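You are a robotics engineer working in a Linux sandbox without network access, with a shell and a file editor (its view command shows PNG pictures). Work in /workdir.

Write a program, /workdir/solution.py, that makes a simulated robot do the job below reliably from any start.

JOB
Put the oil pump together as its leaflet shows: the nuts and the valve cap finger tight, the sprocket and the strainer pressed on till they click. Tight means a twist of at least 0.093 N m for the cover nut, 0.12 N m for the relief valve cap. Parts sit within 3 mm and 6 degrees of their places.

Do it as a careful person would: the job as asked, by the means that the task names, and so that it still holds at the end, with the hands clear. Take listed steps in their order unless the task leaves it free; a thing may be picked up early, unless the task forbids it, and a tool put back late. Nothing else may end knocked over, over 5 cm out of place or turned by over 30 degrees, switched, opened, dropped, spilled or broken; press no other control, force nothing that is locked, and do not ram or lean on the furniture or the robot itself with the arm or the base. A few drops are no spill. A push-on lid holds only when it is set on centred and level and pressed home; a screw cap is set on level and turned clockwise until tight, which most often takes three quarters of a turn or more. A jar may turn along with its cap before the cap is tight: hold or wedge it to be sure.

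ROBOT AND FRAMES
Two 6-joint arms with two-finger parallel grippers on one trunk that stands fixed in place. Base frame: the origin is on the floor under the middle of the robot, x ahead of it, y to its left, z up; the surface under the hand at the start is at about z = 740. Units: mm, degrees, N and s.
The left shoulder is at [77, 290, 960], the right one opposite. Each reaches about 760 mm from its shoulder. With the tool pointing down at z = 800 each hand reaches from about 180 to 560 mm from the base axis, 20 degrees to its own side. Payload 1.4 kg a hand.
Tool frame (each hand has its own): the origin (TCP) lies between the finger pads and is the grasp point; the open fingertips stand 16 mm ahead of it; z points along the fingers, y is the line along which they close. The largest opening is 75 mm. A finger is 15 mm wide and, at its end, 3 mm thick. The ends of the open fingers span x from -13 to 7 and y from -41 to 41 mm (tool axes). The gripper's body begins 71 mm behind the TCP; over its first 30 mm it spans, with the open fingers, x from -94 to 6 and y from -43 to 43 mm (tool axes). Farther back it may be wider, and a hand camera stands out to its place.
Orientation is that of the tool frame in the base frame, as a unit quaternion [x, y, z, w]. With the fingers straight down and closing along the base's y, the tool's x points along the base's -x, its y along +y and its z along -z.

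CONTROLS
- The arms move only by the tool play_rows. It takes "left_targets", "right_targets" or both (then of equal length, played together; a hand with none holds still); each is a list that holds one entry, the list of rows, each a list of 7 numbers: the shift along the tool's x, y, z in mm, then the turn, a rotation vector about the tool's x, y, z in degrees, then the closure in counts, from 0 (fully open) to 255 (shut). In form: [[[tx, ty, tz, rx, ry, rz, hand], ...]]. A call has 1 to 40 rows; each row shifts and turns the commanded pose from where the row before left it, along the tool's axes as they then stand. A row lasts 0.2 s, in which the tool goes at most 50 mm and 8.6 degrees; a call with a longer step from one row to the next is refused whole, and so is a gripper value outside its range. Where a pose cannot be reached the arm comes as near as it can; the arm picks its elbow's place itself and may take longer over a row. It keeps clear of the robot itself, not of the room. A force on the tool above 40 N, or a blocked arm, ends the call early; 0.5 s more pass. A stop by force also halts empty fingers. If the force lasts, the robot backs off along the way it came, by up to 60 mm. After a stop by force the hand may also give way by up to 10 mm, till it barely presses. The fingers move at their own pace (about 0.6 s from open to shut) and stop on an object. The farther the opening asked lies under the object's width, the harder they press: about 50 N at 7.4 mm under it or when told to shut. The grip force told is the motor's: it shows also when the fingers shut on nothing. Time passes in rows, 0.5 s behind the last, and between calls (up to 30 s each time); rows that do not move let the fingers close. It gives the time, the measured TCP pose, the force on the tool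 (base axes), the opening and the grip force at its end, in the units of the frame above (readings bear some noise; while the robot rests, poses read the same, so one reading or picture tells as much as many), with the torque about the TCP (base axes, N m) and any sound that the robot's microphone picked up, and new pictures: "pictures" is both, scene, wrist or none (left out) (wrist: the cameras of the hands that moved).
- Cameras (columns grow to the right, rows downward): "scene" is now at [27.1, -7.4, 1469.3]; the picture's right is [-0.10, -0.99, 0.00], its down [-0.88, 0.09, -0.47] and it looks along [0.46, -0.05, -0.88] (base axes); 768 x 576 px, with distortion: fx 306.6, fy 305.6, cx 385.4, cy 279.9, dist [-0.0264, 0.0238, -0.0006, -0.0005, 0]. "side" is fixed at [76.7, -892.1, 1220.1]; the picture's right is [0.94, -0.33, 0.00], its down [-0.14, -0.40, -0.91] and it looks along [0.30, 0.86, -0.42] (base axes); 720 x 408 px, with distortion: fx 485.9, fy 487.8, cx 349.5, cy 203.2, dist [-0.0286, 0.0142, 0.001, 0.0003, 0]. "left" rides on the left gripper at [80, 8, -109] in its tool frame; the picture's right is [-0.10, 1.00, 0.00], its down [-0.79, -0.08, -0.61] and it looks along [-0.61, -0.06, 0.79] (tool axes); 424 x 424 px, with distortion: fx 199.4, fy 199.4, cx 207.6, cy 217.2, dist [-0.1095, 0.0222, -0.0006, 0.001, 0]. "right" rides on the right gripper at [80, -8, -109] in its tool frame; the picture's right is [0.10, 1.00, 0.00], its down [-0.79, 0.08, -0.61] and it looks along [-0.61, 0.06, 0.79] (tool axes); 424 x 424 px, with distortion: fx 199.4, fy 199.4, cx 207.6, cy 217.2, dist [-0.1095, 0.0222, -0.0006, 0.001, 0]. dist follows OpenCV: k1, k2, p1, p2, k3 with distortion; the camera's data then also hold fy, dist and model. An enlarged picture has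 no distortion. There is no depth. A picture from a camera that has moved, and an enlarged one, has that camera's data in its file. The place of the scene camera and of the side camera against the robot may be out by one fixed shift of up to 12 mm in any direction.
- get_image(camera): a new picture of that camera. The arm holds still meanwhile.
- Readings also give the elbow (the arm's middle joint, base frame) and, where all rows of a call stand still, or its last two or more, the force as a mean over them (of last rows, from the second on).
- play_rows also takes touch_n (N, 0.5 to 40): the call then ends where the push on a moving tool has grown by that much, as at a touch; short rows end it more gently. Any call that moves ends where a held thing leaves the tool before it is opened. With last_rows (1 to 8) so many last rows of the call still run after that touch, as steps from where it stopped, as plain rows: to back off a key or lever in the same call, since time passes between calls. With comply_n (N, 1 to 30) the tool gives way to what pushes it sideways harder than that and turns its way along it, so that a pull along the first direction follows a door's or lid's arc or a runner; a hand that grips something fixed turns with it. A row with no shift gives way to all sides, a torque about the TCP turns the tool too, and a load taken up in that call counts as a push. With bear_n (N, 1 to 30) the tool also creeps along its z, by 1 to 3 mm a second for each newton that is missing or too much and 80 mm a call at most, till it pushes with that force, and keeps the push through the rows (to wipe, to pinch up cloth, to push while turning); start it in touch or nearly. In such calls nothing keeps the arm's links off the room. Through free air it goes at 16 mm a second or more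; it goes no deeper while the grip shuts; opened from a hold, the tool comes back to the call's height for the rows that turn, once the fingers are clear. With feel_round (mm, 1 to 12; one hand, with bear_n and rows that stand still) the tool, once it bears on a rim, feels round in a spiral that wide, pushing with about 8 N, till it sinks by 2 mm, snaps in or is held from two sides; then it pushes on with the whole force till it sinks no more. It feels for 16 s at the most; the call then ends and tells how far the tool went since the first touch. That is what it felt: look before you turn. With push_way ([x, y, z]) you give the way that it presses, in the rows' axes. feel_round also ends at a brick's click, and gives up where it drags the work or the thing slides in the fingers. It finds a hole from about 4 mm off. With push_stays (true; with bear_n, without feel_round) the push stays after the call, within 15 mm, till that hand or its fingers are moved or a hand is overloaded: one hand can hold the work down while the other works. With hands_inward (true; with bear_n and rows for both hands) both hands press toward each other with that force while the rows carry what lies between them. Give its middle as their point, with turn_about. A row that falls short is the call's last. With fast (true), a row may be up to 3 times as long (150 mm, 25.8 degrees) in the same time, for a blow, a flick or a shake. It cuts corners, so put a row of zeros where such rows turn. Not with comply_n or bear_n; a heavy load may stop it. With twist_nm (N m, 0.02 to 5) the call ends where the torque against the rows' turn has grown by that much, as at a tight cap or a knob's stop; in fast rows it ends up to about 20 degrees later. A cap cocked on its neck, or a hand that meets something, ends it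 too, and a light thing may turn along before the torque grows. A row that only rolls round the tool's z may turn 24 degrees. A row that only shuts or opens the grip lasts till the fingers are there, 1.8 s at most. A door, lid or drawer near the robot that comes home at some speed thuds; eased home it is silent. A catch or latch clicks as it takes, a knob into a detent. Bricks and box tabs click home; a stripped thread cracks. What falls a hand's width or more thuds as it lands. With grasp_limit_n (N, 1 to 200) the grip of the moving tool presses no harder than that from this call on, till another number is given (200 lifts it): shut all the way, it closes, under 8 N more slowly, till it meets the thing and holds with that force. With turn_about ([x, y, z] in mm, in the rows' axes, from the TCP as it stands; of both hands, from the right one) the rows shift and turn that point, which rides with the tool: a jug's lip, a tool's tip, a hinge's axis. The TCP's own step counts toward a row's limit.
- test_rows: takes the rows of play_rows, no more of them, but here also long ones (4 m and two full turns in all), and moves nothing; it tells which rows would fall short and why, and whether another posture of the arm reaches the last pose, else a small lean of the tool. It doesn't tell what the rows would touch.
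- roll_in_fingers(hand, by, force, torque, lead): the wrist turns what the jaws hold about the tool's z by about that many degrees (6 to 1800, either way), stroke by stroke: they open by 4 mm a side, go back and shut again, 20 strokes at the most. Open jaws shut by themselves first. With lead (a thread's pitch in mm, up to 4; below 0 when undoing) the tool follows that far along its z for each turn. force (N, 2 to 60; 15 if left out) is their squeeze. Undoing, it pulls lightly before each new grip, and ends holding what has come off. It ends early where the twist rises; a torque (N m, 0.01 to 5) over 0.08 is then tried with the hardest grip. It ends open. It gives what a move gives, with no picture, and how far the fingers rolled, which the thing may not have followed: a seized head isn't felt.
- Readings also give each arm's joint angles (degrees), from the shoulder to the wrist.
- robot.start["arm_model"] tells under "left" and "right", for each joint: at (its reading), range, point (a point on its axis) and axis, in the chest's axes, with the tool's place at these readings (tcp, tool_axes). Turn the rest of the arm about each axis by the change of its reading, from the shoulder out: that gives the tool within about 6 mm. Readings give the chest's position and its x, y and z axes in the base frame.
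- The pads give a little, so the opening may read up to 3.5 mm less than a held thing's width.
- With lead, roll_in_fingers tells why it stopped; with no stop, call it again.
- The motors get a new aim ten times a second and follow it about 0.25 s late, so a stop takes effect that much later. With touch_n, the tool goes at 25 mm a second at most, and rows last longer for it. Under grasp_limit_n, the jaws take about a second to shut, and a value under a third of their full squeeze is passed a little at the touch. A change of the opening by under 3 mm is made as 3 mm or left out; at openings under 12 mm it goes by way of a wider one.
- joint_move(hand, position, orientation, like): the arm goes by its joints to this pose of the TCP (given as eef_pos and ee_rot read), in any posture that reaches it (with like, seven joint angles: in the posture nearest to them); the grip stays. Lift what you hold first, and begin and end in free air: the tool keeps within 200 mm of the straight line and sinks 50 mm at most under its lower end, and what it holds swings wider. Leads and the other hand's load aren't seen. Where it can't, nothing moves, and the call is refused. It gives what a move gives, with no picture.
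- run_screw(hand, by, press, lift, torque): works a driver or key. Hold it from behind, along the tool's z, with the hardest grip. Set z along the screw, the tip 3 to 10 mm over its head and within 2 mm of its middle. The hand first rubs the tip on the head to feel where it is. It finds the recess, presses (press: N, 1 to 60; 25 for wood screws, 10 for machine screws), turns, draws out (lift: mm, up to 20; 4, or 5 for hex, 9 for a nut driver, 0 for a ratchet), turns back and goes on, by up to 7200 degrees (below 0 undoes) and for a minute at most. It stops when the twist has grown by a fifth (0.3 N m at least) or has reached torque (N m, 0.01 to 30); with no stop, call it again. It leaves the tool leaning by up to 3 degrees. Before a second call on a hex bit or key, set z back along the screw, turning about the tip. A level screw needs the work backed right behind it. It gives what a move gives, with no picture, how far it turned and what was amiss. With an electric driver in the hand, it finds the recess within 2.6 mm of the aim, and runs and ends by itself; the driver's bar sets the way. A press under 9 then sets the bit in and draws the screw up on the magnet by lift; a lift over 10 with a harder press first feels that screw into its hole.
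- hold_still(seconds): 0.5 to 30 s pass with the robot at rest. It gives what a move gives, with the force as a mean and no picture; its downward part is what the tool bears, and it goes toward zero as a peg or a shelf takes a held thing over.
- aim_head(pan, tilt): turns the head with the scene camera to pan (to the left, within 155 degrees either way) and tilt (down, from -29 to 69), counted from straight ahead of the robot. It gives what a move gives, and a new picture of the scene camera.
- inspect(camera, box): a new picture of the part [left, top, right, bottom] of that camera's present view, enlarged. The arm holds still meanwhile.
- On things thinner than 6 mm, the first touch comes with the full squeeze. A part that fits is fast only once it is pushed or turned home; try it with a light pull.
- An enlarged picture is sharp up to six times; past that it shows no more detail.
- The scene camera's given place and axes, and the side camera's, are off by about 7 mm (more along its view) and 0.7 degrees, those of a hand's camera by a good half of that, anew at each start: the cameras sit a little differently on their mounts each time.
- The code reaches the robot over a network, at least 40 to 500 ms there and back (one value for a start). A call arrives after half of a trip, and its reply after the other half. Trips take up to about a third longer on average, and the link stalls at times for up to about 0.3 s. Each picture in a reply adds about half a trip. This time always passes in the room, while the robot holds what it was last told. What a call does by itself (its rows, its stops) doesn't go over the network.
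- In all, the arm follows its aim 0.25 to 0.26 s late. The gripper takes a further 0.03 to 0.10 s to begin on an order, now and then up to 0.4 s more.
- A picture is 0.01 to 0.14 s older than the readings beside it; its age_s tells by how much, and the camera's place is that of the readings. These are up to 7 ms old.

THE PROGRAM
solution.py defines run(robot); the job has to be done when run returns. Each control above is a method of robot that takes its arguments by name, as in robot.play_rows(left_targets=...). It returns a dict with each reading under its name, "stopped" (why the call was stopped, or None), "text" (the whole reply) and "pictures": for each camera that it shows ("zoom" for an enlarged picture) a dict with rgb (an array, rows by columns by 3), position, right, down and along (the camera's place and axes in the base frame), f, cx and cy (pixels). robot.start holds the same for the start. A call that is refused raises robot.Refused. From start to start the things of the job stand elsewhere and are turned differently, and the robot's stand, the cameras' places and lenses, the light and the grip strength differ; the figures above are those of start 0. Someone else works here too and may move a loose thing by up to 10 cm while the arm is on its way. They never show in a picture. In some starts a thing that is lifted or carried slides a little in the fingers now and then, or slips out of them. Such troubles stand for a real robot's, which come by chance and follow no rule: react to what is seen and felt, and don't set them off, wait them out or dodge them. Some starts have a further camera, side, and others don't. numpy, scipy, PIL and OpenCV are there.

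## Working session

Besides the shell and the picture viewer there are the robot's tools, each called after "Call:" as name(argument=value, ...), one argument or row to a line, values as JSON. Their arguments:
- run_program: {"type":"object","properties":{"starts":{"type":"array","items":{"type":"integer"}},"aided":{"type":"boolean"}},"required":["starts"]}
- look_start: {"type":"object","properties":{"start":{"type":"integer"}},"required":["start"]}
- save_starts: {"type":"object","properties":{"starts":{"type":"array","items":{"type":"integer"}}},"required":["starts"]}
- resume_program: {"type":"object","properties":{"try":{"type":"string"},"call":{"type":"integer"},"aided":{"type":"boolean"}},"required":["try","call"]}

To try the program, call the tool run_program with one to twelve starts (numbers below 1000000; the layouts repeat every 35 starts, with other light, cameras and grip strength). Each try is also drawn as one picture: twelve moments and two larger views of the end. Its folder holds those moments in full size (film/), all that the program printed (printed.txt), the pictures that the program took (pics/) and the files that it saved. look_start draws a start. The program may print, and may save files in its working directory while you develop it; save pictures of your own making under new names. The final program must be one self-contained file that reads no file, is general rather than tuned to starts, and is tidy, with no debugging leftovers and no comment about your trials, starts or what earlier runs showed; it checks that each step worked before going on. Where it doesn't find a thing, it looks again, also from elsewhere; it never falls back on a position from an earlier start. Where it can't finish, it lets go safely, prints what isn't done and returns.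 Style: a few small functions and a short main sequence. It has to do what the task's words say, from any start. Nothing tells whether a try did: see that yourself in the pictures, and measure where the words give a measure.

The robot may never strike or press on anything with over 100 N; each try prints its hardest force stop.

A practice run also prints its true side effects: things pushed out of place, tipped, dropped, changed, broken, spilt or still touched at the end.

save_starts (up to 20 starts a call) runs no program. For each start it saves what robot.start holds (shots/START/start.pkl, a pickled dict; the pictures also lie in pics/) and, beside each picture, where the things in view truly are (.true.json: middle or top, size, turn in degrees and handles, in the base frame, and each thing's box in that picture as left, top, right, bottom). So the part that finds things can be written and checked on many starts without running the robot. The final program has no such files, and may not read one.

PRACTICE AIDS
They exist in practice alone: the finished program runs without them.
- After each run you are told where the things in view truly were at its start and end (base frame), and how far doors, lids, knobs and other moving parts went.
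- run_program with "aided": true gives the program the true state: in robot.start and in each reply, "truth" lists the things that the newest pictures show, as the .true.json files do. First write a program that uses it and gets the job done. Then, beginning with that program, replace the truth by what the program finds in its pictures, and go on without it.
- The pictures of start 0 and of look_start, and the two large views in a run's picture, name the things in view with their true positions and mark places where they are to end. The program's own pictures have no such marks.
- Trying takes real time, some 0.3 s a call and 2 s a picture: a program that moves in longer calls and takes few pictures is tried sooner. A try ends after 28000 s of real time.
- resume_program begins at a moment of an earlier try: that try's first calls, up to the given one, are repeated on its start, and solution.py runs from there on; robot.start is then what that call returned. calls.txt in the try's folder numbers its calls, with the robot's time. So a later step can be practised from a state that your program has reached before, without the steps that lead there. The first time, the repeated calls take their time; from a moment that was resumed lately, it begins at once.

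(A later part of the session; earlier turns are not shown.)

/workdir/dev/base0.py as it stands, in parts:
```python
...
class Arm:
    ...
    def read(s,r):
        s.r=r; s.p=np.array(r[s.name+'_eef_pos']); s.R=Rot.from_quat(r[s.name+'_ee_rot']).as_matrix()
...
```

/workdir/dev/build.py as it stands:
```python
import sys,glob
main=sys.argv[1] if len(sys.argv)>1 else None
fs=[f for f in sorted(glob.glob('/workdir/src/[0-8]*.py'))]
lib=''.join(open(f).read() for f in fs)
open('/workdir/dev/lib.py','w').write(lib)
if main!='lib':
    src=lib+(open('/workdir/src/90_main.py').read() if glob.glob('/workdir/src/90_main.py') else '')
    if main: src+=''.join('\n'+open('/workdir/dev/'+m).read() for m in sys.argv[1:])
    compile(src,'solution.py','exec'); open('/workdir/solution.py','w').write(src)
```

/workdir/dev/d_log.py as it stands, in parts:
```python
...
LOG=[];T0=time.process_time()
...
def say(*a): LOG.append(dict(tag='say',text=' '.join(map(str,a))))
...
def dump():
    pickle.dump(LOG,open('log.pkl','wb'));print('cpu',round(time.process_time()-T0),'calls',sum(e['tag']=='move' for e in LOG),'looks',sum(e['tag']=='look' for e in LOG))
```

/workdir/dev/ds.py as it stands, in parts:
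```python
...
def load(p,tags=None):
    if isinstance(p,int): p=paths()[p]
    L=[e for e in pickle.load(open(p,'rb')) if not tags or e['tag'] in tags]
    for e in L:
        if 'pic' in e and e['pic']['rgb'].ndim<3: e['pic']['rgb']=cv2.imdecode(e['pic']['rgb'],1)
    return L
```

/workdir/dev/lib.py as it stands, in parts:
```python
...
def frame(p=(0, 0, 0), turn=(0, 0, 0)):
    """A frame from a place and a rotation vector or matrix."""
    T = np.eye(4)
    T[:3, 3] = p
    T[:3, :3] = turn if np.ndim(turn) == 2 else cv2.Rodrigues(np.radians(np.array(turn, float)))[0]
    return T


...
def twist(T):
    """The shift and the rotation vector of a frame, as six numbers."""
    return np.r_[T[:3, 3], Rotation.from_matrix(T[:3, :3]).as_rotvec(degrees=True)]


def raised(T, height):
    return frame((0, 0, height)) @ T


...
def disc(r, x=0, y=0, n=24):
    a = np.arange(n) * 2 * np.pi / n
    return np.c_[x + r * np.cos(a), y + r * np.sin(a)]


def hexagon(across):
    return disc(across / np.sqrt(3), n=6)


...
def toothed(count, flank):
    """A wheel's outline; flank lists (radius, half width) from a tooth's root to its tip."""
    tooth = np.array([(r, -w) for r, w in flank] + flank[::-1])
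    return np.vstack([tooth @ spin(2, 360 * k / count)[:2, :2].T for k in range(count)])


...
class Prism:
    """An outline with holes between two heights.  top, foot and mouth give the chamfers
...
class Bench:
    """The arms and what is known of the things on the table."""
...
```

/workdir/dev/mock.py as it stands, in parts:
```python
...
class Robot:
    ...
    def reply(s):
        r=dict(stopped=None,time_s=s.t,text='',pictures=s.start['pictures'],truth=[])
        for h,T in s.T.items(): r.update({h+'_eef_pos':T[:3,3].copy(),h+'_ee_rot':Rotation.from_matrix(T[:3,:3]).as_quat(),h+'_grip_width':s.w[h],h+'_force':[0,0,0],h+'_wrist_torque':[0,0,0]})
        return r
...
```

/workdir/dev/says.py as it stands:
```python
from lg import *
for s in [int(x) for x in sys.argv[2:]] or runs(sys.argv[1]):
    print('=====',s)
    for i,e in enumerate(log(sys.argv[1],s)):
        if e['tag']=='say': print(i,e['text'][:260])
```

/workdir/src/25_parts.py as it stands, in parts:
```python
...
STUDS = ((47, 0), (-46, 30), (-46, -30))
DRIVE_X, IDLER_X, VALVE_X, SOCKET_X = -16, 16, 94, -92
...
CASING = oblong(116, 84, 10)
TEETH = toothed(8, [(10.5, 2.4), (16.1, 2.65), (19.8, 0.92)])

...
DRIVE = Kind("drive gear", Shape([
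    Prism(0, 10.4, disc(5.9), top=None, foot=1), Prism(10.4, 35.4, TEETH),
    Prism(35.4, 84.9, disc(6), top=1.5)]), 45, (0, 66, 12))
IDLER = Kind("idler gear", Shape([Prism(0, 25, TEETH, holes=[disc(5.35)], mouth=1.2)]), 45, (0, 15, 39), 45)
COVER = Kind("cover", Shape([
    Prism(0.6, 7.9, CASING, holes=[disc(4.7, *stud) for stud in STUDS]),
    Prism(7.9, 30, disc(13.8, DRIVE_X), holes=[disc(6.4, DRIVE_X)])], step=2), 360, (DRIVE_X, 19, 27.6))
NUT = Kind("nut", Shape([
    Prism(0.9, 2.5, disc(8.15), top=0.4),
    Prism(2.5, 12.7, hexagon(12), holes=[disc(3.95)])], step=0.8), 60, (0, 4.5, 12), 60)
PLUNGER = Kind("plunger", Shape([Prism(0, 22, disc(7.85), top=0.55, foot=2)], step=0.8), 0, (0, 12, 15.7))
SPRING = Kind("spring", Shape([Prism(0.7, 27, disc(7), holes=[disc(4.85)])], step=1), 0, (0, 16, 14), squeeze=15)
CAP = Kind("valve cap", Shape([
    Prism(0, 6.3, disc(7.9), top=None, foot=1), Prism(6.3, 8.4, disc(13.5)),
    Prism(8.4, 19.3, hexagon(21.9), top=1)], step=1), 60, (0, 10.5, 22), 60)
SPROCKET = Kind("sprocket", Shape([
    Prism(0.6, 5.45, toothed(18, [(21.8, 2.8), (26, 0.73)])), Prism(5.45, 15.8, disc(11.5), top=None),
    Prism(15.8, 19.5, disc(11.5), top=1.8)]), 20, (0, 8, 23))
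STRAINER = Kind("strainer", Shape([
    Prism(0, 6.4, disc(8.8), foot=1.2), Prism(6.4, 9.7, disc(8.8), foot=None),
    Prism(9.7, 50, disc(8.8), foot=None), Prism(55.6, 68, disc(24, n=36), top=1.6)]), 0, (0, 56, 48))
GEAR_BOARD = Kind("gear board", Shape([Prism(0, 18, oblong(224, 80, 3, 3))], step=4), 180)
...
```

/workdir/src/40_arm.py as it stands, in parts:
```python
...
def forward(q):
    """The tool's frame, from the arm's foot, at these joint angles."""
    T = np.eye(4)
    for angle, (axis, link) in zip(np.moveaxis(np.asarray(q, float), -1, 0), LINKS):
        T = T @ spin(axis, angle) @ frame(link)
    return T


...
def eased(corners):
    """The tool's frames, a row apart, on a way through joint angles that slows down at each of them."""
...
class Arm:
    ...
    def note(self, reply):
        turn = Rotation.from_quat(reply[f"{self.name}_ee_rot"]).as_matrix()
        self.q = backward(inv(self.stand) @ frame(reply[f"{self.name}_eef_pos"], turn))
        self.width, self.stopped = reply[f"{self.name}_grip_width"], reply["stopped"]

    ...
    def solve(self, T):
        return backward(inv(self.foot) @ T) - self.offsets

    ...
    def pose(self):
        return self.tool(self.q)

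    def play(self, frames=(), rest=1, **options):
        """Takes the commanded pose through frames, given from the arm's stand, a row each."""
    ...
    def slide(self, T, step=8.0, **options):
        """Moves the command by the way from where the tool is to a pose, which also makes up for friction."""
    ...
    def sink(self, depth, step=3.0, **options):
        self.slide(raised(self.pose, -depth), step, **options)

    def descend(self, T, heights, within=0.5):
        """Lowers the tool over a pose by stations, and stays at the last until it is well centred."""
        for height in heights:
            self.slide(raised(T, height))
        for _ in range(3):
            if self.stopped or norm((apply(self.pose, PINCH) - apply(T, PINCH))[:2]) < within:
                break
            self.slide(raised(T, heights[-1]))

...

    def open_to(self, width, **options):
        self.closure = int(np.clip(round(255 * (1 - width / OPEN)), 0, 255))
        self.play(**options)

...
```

```bash
cd /workdir; export OPENBLAS_NUM_THREADS=1; python3 - <<'E'
import re
def sub(path,a,b,n=1):
    s=open(path).read();assert s.count(a)>=1,(path,a);open(path,'w').write(s.replace(a,b) if n==0 else s.replace(a,b,n))
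p='src/25_parts.py'
sub(p,'[(10.5, 2.4), (16.1, 2.65), (19.8, 0.92)]','[(10.35, 2.2), (15.8, 2.6), (19.65, 0.9)]')
sub(p,'''    Prism(0, 10.4, disc(5.9), top=None, foot=1), Prism(10.4, 35.4, TEETH),
    Prism(35.4, 84.9, disc(6), top=1.5)]), 45, (0, 66, 12))''','''    Prism(0, 10, disc(6), top=None, foot=1.3), Prism(10, 34.8, TEETH),
    Prism(34.8, 83.2, disc(6), top=1.5)]), 45, (0, 65, 12))''')
sub(p,'holes=[disc(5.35)], mouth=1.2)]), 45, (0, 15, 39), 45)','holes=[disc(5.4)], mouth=1.15)]), 45, (0, 13, 39.5), 45)')
sub(p,'''Prism(0.6, 7.9, CASING, holes=[disc(4.7, *stud) for stud in STUDS]),
    Prism(7.9, 30, disc(13.8, DRIVE_X), holes=[disc(6.4, DRIVE_X)])]''','''Prism(1.7, 7.9, CASING, holes=[disc(4.75, *stud) for stud in STUDS]),
    Prism(7.9, 30, disc(13.95, DRIVE_X), holes=[disc(6.5, DRIVE_X)])]''')
sub(p,'''    Prism(0.9, 2.5, disc(8.15), top=0.4),
    Prism(2.5, 12.7, hexagon(12), holes=[disc(3.95)])], step=0.8), 60, (0, 4.5, 12), 60)''','''    Prism(0.2, 1.8, disc(8.85), top=0.4),
    Prism(1.8, 12.8, hexagon(13), holes=[disc(4.3)])], step=0.8), 60, (0, 4.5, 13), 60)''')
sub(p,'Prism(0, 22, disc(7.85), top=0.55, foot=2)], step=0.8), 0, (0, 12, 15.7))','Prism(0, 22, disc(8), top=0.55, foot=2)], step=0.8), 0, (0, 12.5, 16))')
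sub(p,'Prism(0.7, 27, disc(7), holes=[disc(4.85)])], step=1), 0, (0, 16, 14)','Prism(1, 27, disc(7), holes=[disc(4.9)])], step=1), 0, (0, 16, 14)')
sub(p,'''    Prism(0, 6.3, disc(7.9), top=None, foot=1), Prism(6.3, 8.4, disc(13.5)),
    Prism(8.4, 19.3, hexagon(21.9), top=1)], step=1), 60, (0, 10.5, 22), 60)''','''    Prism(0, 6.5, disc(7.8), top=None, foot=1), Prism(6.5, 8.55, disc(13.6)),
    Prism(8.55, 19.5, hexagon(22), top=1.05)], step=1), 60, (0, 11.5, 24.5), 60)''')
sub(p,'''    Prism(0.6, 5.45, toothed(18, [(21.8, 2.8), (26, 0.73)])), Prism(5.45, 15.8, disc(11.5), top=None),
    Prism(15.8, 19.5, disc(11.5), top=1.8)]), 20, (0, 8, 23))''','''    Prism(0.2, 5.1, toothed(18, [(22.65, 2.9), (27, 0.78)])),
    Prism(5.1, 19.8, disc(12), top=1.95)]), 20, (0, 8, 24))''')
sub(p,'''    Prism(0, 6.4, disc(8.8), foot=1.2), Prism(6.4, 9.7, disc(8.8), foot=None),
    Prism(9.7, 50, disc(8.8), foot=None), Prism(55.6, 68, disc(24, n=36), top=1.6)]), 0, (0, 56, 48))''','''    Prism(0, 7.2, disc(9), foot=1.1), Prism(7.2, 11, disc(9), foot=None),
    Prism(11, 50, disc(9), foot=None), Prism(55.8, 68.2, disc(24.2, n=36), top=1.45)]), 0, (0, 56, 48))''')
p='src/40_arm.py'
s=open(p).read()
a=s.index('    def descend(');b=s.index('    def open_to(')
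s=s[:a]+'''    def descend(self, T, heights):
        """Lowers the tool over a pose by stations; each makes up for what the one before missed."""
        for height in heights:
            self.slide(raised(T, height))

    def bear(self, force, frames=(), rest=3, **options):
        """Pushes straight down."""
        self.play(frames, rest, bear_n=force, push_way=[*map(float, -self.pose[2, :3])], **options)

    def ease(self):
        """Ends any push: the arm is sent to where it is."""
        T = self.stand @ forward(self.q)
        self.note(self.robot.joint_move(hand=self.name, position=T[:3, 3].tolist(),
                                        orientation=Rotation.from_matrix(T[:3, :3]).as_quat().tolist()))
        self.aim = inv(self.stand) @ T

'''+s[b:]
open(p,'w').write(s)
E
cat > dev/d_e2.py <<'E'
def run(robot):
  try:
    b=Bench(robot);arm=b.arms[0]
    def st(l): say(l,arm.pose[:3,3],'aim',(arm.stand@arm.aim)[:3,3],'F',arm.reply['left_force'],'t',arm.reply['time_s'],arm.stopped,LOG[-1]['extra'])
    T=frame((330,330,800),(0,180,0))
    q=arm.solve(T);arm.play(eased([arm.q,q]));st('there')
    arm.ease();st('ease');say(arm.reply['text'])
    arm.open_to(0);arm.sink(30,8);st('sink')
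    arm.ease();st('ease')
    arm.bear(12,rest=15);st('bear');say(arm.reply['text'])
    arm.ease();st('ease');say(arm.reply['text'])
    arm.sink(-10);st('up10')
    arm.sink(-10);st('up10')
    arm.bear(25,rest=20);st('bear25')
    arm.play();st('rest')
    arm.sink(-2);st('up2')
    arm.ease();st('ease')
    arm.sink(-10);st('up10')
    arm.sink(20);st('down20')
    arm.sink(20);st('down20')
    arm.ease();st('ease')
    arm.sink(-30,8);st('up30')
    for p in((330,330,790),(332,330,790),(332,332,790),(332,332,788),(500,100,800),(501,100,798),(502,101,796),(560,50,800)):
        T=frame(p,(0,170,0));t=arm.reply['time_s']
        arm.note(robot.joint_move(hand='left',position=list(map(float,p)),orientation=Rotation.from_matrix(T[:3,:3]).as_quat().tolist()));say('jm',p,arm.pose[:3,3]-p,twist(inv(T)@arm.pose)[3:],'dt %.1f'%(arm.reply['time_s']-t))
  except (Trouble,robot.Refused) as e: say('TROUBLE',e)
  finally: dump()
E
python3 - <<'E'
import json,glob
for s in range(35):
    T={(t['name'],*t['centre']):t for f in glob.glob(f'/workdir/shots/{s}/pics/*.true.json') for t in json.load(open(f))['things'] if 'size' in t}
    import numpy as np
    d=min(np.hypot(t['centre'][0]-330,t['centre'][1]-330)-max(t['size'][:2])/2 for t in T.values())
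    print(s,round(d),len(T),end=' | ')
E
cd dev; python3 build.py d_log.py d_e2.py
```

```text
0 46 14 | 1 -1 15 | 2 47 14 | 3 -82 14 | 4 63 14 | 5 -31 14 | 6 48 14 | 7 85 14 | 8 8 14 | 9 -16 15 | 10 78 14 | 11 114 14 | 12 93 14 | 13 9 14 | 14 65 14 | 15 27 15 | 16 112 13 | 17 106 14 | 18 17 14 | 19 18 14 | 20 105 14 | 21 9 14 | 22 14 14 | 23 29 14 | 24 23 14 | 25 19 14 | 26 388 15 | 27 -1 15 | 28 31 14 | 29 56 14 | 30 64 14 | 31 -7 14 | 32 -16 14 | 33 4 14 | 34 -10 14 | 
```

```bash
cd /workdir/dev; sed -i 's/(500,100,800),(501,100,798),(502,101,796),(560,50,800)/(450,100,870),(451,100,868),(452,101,866),(480,50,870)/' d_e2.py; python3 build.py d_log.py d_e2.py
```

```text
(no output)
```

Call:
run_program(
  starts=[16],
  aided=true,
)

```text
start 16: the program ran to its end; ended at 45 s after 26 calls; force stops 1, the hardest at 40 N; side effects: none; picture: runs/015_start16/film.png
truly, at the start (base frame, mm): oil pump body middle [514.0, -159.0, 776.0], turned -4.0 degrees; drive gear middle [521.0, -19.0, 782.0], turned -15.0 degrees; idler gear middle [723.0, 96.0, 753.0], turned 5.0 degrees; pump cover middle [475.0, 242.0, 755.0], turned -31.0 degrees; relief plunger middle [508.0, -482.0, 751.0], turned 165.0 degrees; relief spring middle [704.0, -167.0, 754.0], turned -102.0 degrees; cover nut middle [639.0, -61.0, 746.0], turned -9.0 degrees; cover nut middle [732.0, -287.0, 746.0], turned -127.0 degrees; cover nut middle [492.0, -304.0, 746.0], turned 171.0 degrees; drive sprocket middle [429.0, 25.0, 750.0], turned 2.0 degrees; relief valve cap middle [570.0, -356.0, 749.0], turned -45.0 degrees; pickup strainer middle [408.0, -343.0, 757.0], turned -126.0 degrees; brake pad box right front ear middle [26.0, -667.0, 741.0], turned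 to -0.0 degrees (shut 90.0, open 0.0); gear board middle [637.0, 210.0, 749.0], turned -90.0 degrees; brake pad box inner wall middle [74.0, -780.0, 741.0], turned to 0.0 degrees (shut 90.0, open 0.0)
truly, at the end (base frame, mm): oil pump body middle [514.0, -159.0, 776.0], turned -4.0 degrees; drive gear middle [521.0, -19.0, 782.0], turned -15.0 degrees; idler gear middle [723.0, 96.0, 753.0], turned 5.0 degrees; pump cover middle [475.0, 242.0, 755.0], turned -31.0 degrees; relief plunger middle [508.0, -482.0, 751.0], turned 165.0 degrees; relief spring middle [704.0, -167.0, 754.0], turned -102.0 degrees; cover nut middle [639.0, -61.0, 746.0], turned -9.0 degrees; cover nut middle [732.0, -287.0, 746.0], turned -127.0 degrees; cover nut middle [492.0, -304.0, 746.0], turned 171.0 degrees; drive sprocket middle [429.0, 25.0, 750.0], turned 2.0 degrees; relief valve cap middle [570.0, -356.0, 749.0], turned -45.0 degrees; pickup strainer middle [408.0, -343.0, 757.0], turned -126.0 degrees; gear board middle [637.0, 210.0, 749.0], turned -90.0 degrees; brake pad box right front ear middle [26.0, -667.0, 741.0], turned to -0.0 degrees (shut 90.0, open 0.0); oil pump leaflet middle [887.0, -12.0, 873.0], turned -97.0 degrees; brake pad box inner wall middle [74.0, -780.0, 741.0], turned to 0.0 degrees (shut 90.0, open 0.0)
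truly, parts that move: brake pad box right front ear turns from 90 (shut) to 0 (open) degrees: -0 at the start, -0 to -0 on the way, -0 at the end; brake pad box inner wall turns from 90 (shut) to 0 (open) degrees: 0 at the start, 0 to 0 on the way, 0 at the end
cpu 0 calls 28 looks 0
```

```bash
cd /workdir/dev; python3 says.py 15 | cut -c1-420
```

```text
===== 16
3 there [332.8 330.  802.1] aim [330. 330. 800.] F [1.0, 0.5, 0.7] t 2.9 None {}
5 ease [332.6 329.8 801.9] aim [332.8 330.  802.1] F [-0.7, 0.1, -0.5] t 4.0 None {}
6 time_s: 4.0
left_eef_pos: [332.6, 329.8, 801.9]
left_ee_rot: [-0.002, 1.0, 0.003, 0.003]
left_force: [-0.7, 0.1, -0.5]
left_wrist_torque: [-0.03, 0.05, 0.05]
left_grip_width: 75.0
left_grasp_force: 0.0
left_joint angles: [-5.2, 22.8, 0.0, 120.7, 36.2, 90.4, -5
9 sink [334.9 329.8 772.9] aim [332.8 330.  772.1] F [-0.6, -0.1, 1.0] t 7.6 None {}
11 ease [335.  329.8 773. ] aim [334.9 329.8 772.9] F [0.1, 0.0, -0.3] t 8.7 None {}
13 bear [335.6 330.1 746.6] aim [335.6 330.1 746.6] F [-3.0, -0.3, 12.6] t 12.6 None {}
14 time_s: 12.6
left_eef_pos: [335.6, 330.1, 746.6]
left_ee_rot: [-0.002, 1.0, 0.004, 0.005]
left_force: [-3.0, -0.3, 12.6]
left_mean force: [-1.61, -0.25, 8.28]
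left_wrist_torque: [-0.01, -0.25, 0.01]
left_grip_width: 0.0
left_grasp_force: 38.2
left_joint angles
16 ease [333.8 330.  746.6] aim [335.6 330.1 746.6] F [-0.1, -0.1, -1.0] t 13.7 None {}
17 time_s: 13.7
left_eef_pos: [333.8, 330.0, 746.6]
left_ee_rot: [-0.002, 1.0, 0.004, 0.002]
left_force: [-0.1, -0.1, -1.0]
left_wrist_torque: [0.0, -0.01, -0.01]
left_grip_width: 0.0
left_grasp_force: 38.2
left_joint angles: [-5.2, 32.1, 0.0, 122.9, 24.8, 90.4, 
19 up10 [332.8 329.4 754.3] aim [335.6 330.1 756.6] F [-0.1, -0.5, -1.0] t 15.8 None {}
21 up10 [332.9 329.6 764.5] aim [335.6 330.1 766.6] F [-0.1, -0.3, -1.5] t 17.8 None {}
23 bear25 [330.3 329.8 746.3] aim [330.3 329.8 746.3] F [0.1, -0.2, 0.0] t 20.8 stopped in row 11 (left hand): the force on the tool passed its limit at 40 N (the readings are from after the stop); the commanded pose is now the measured one {'stops so far': '1, t
25 rest [331.1 329.6 746. ] aim [330.3 329.8 746.3] F [-0.4, -0.5, 0.3] t 21.8 None {'stops so far': '1, the hardest at 40 N'}
27 up2 [331.4 329.4 746.3] aim [330.3 329.8 748.3] F [0.2, -0.6, -0.2] t 23.4 None {'stops so far': '1, the hardest at 40 N'}
29 ease [332.  329.4 746.1] aim [331.4 329.4 746.3] F [-0.2, 0.7, 0.3] t 24.4 None {'stops so far': '1, the hardest at 40 N'}
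31 up10 [329.1 329.2 754.3] aim [331.4 329.4 756.3] F [-0.1, -0.1, -0.3] t 26.5 None {'stops so far': '1, the hardest at 40 N'}
33 down20 [332.6 329.8 742.5] aim [331.4 329.4 736.3] F [-1.5, -0.2, 5.9] t 29.2 None {'stops so far': '1, the hardest at 40 N'}
35 down20 [332.5 329.9 742.9] aim [331.4 329.4 716.3] F [-5.0, -1.3, 24.4] t 31.9 None {'stops so far': '1, the hardest at 40 N'}
37 ease [330.1 329.4 742.9] aim [332.5 329.9 742.9] F [2.2, -0.1, 0.1] t 33.0 None {'stops so far': '1, the hardest at 40 N'}
39 up30 [330.8 330.4 769.7] aim [332.5 329.9 772.9] F [0.3, 0.8, -0.5] t 35.0 None {'stops so far': '1, the hardest at 40 N'}
41 jm (330, 330, 790) [ 2.7 -0.7 -0.4] [-0.3 -0.2  0. ] dt 1.4
43 jm (332, 330, 790) [ 0.5  0.6 -0.6] [-0.4 -0.1 -0.1] dt 1.1
45 jm (332, 332, 790) [ 0.1 -0.1 -0.2] [-0.4 -0.1 -0.1] dt 1.0
47 jm (332, 332, 788) [-0.1  0.   1.1] [-0.4  0.  -0.2] dt 1.1
49 jm (450, 100, 870) [-2.4  0.2 -0. ] [0.1 0.5 0.3] dt 1.7
51 jm (451, 100, 868) [-1.3 -1.2  1.8] [0.2 0.2 0.2] dt 1.0
53 jm (452, 101, 866) [-0.7 -1.4  2.9] [0.4 0.2 0.1] dt 1.2
55 jm (480, 50, 870) [-1.   0.5  3.9] [0.2 0.2 0.1] dt 1.3
```

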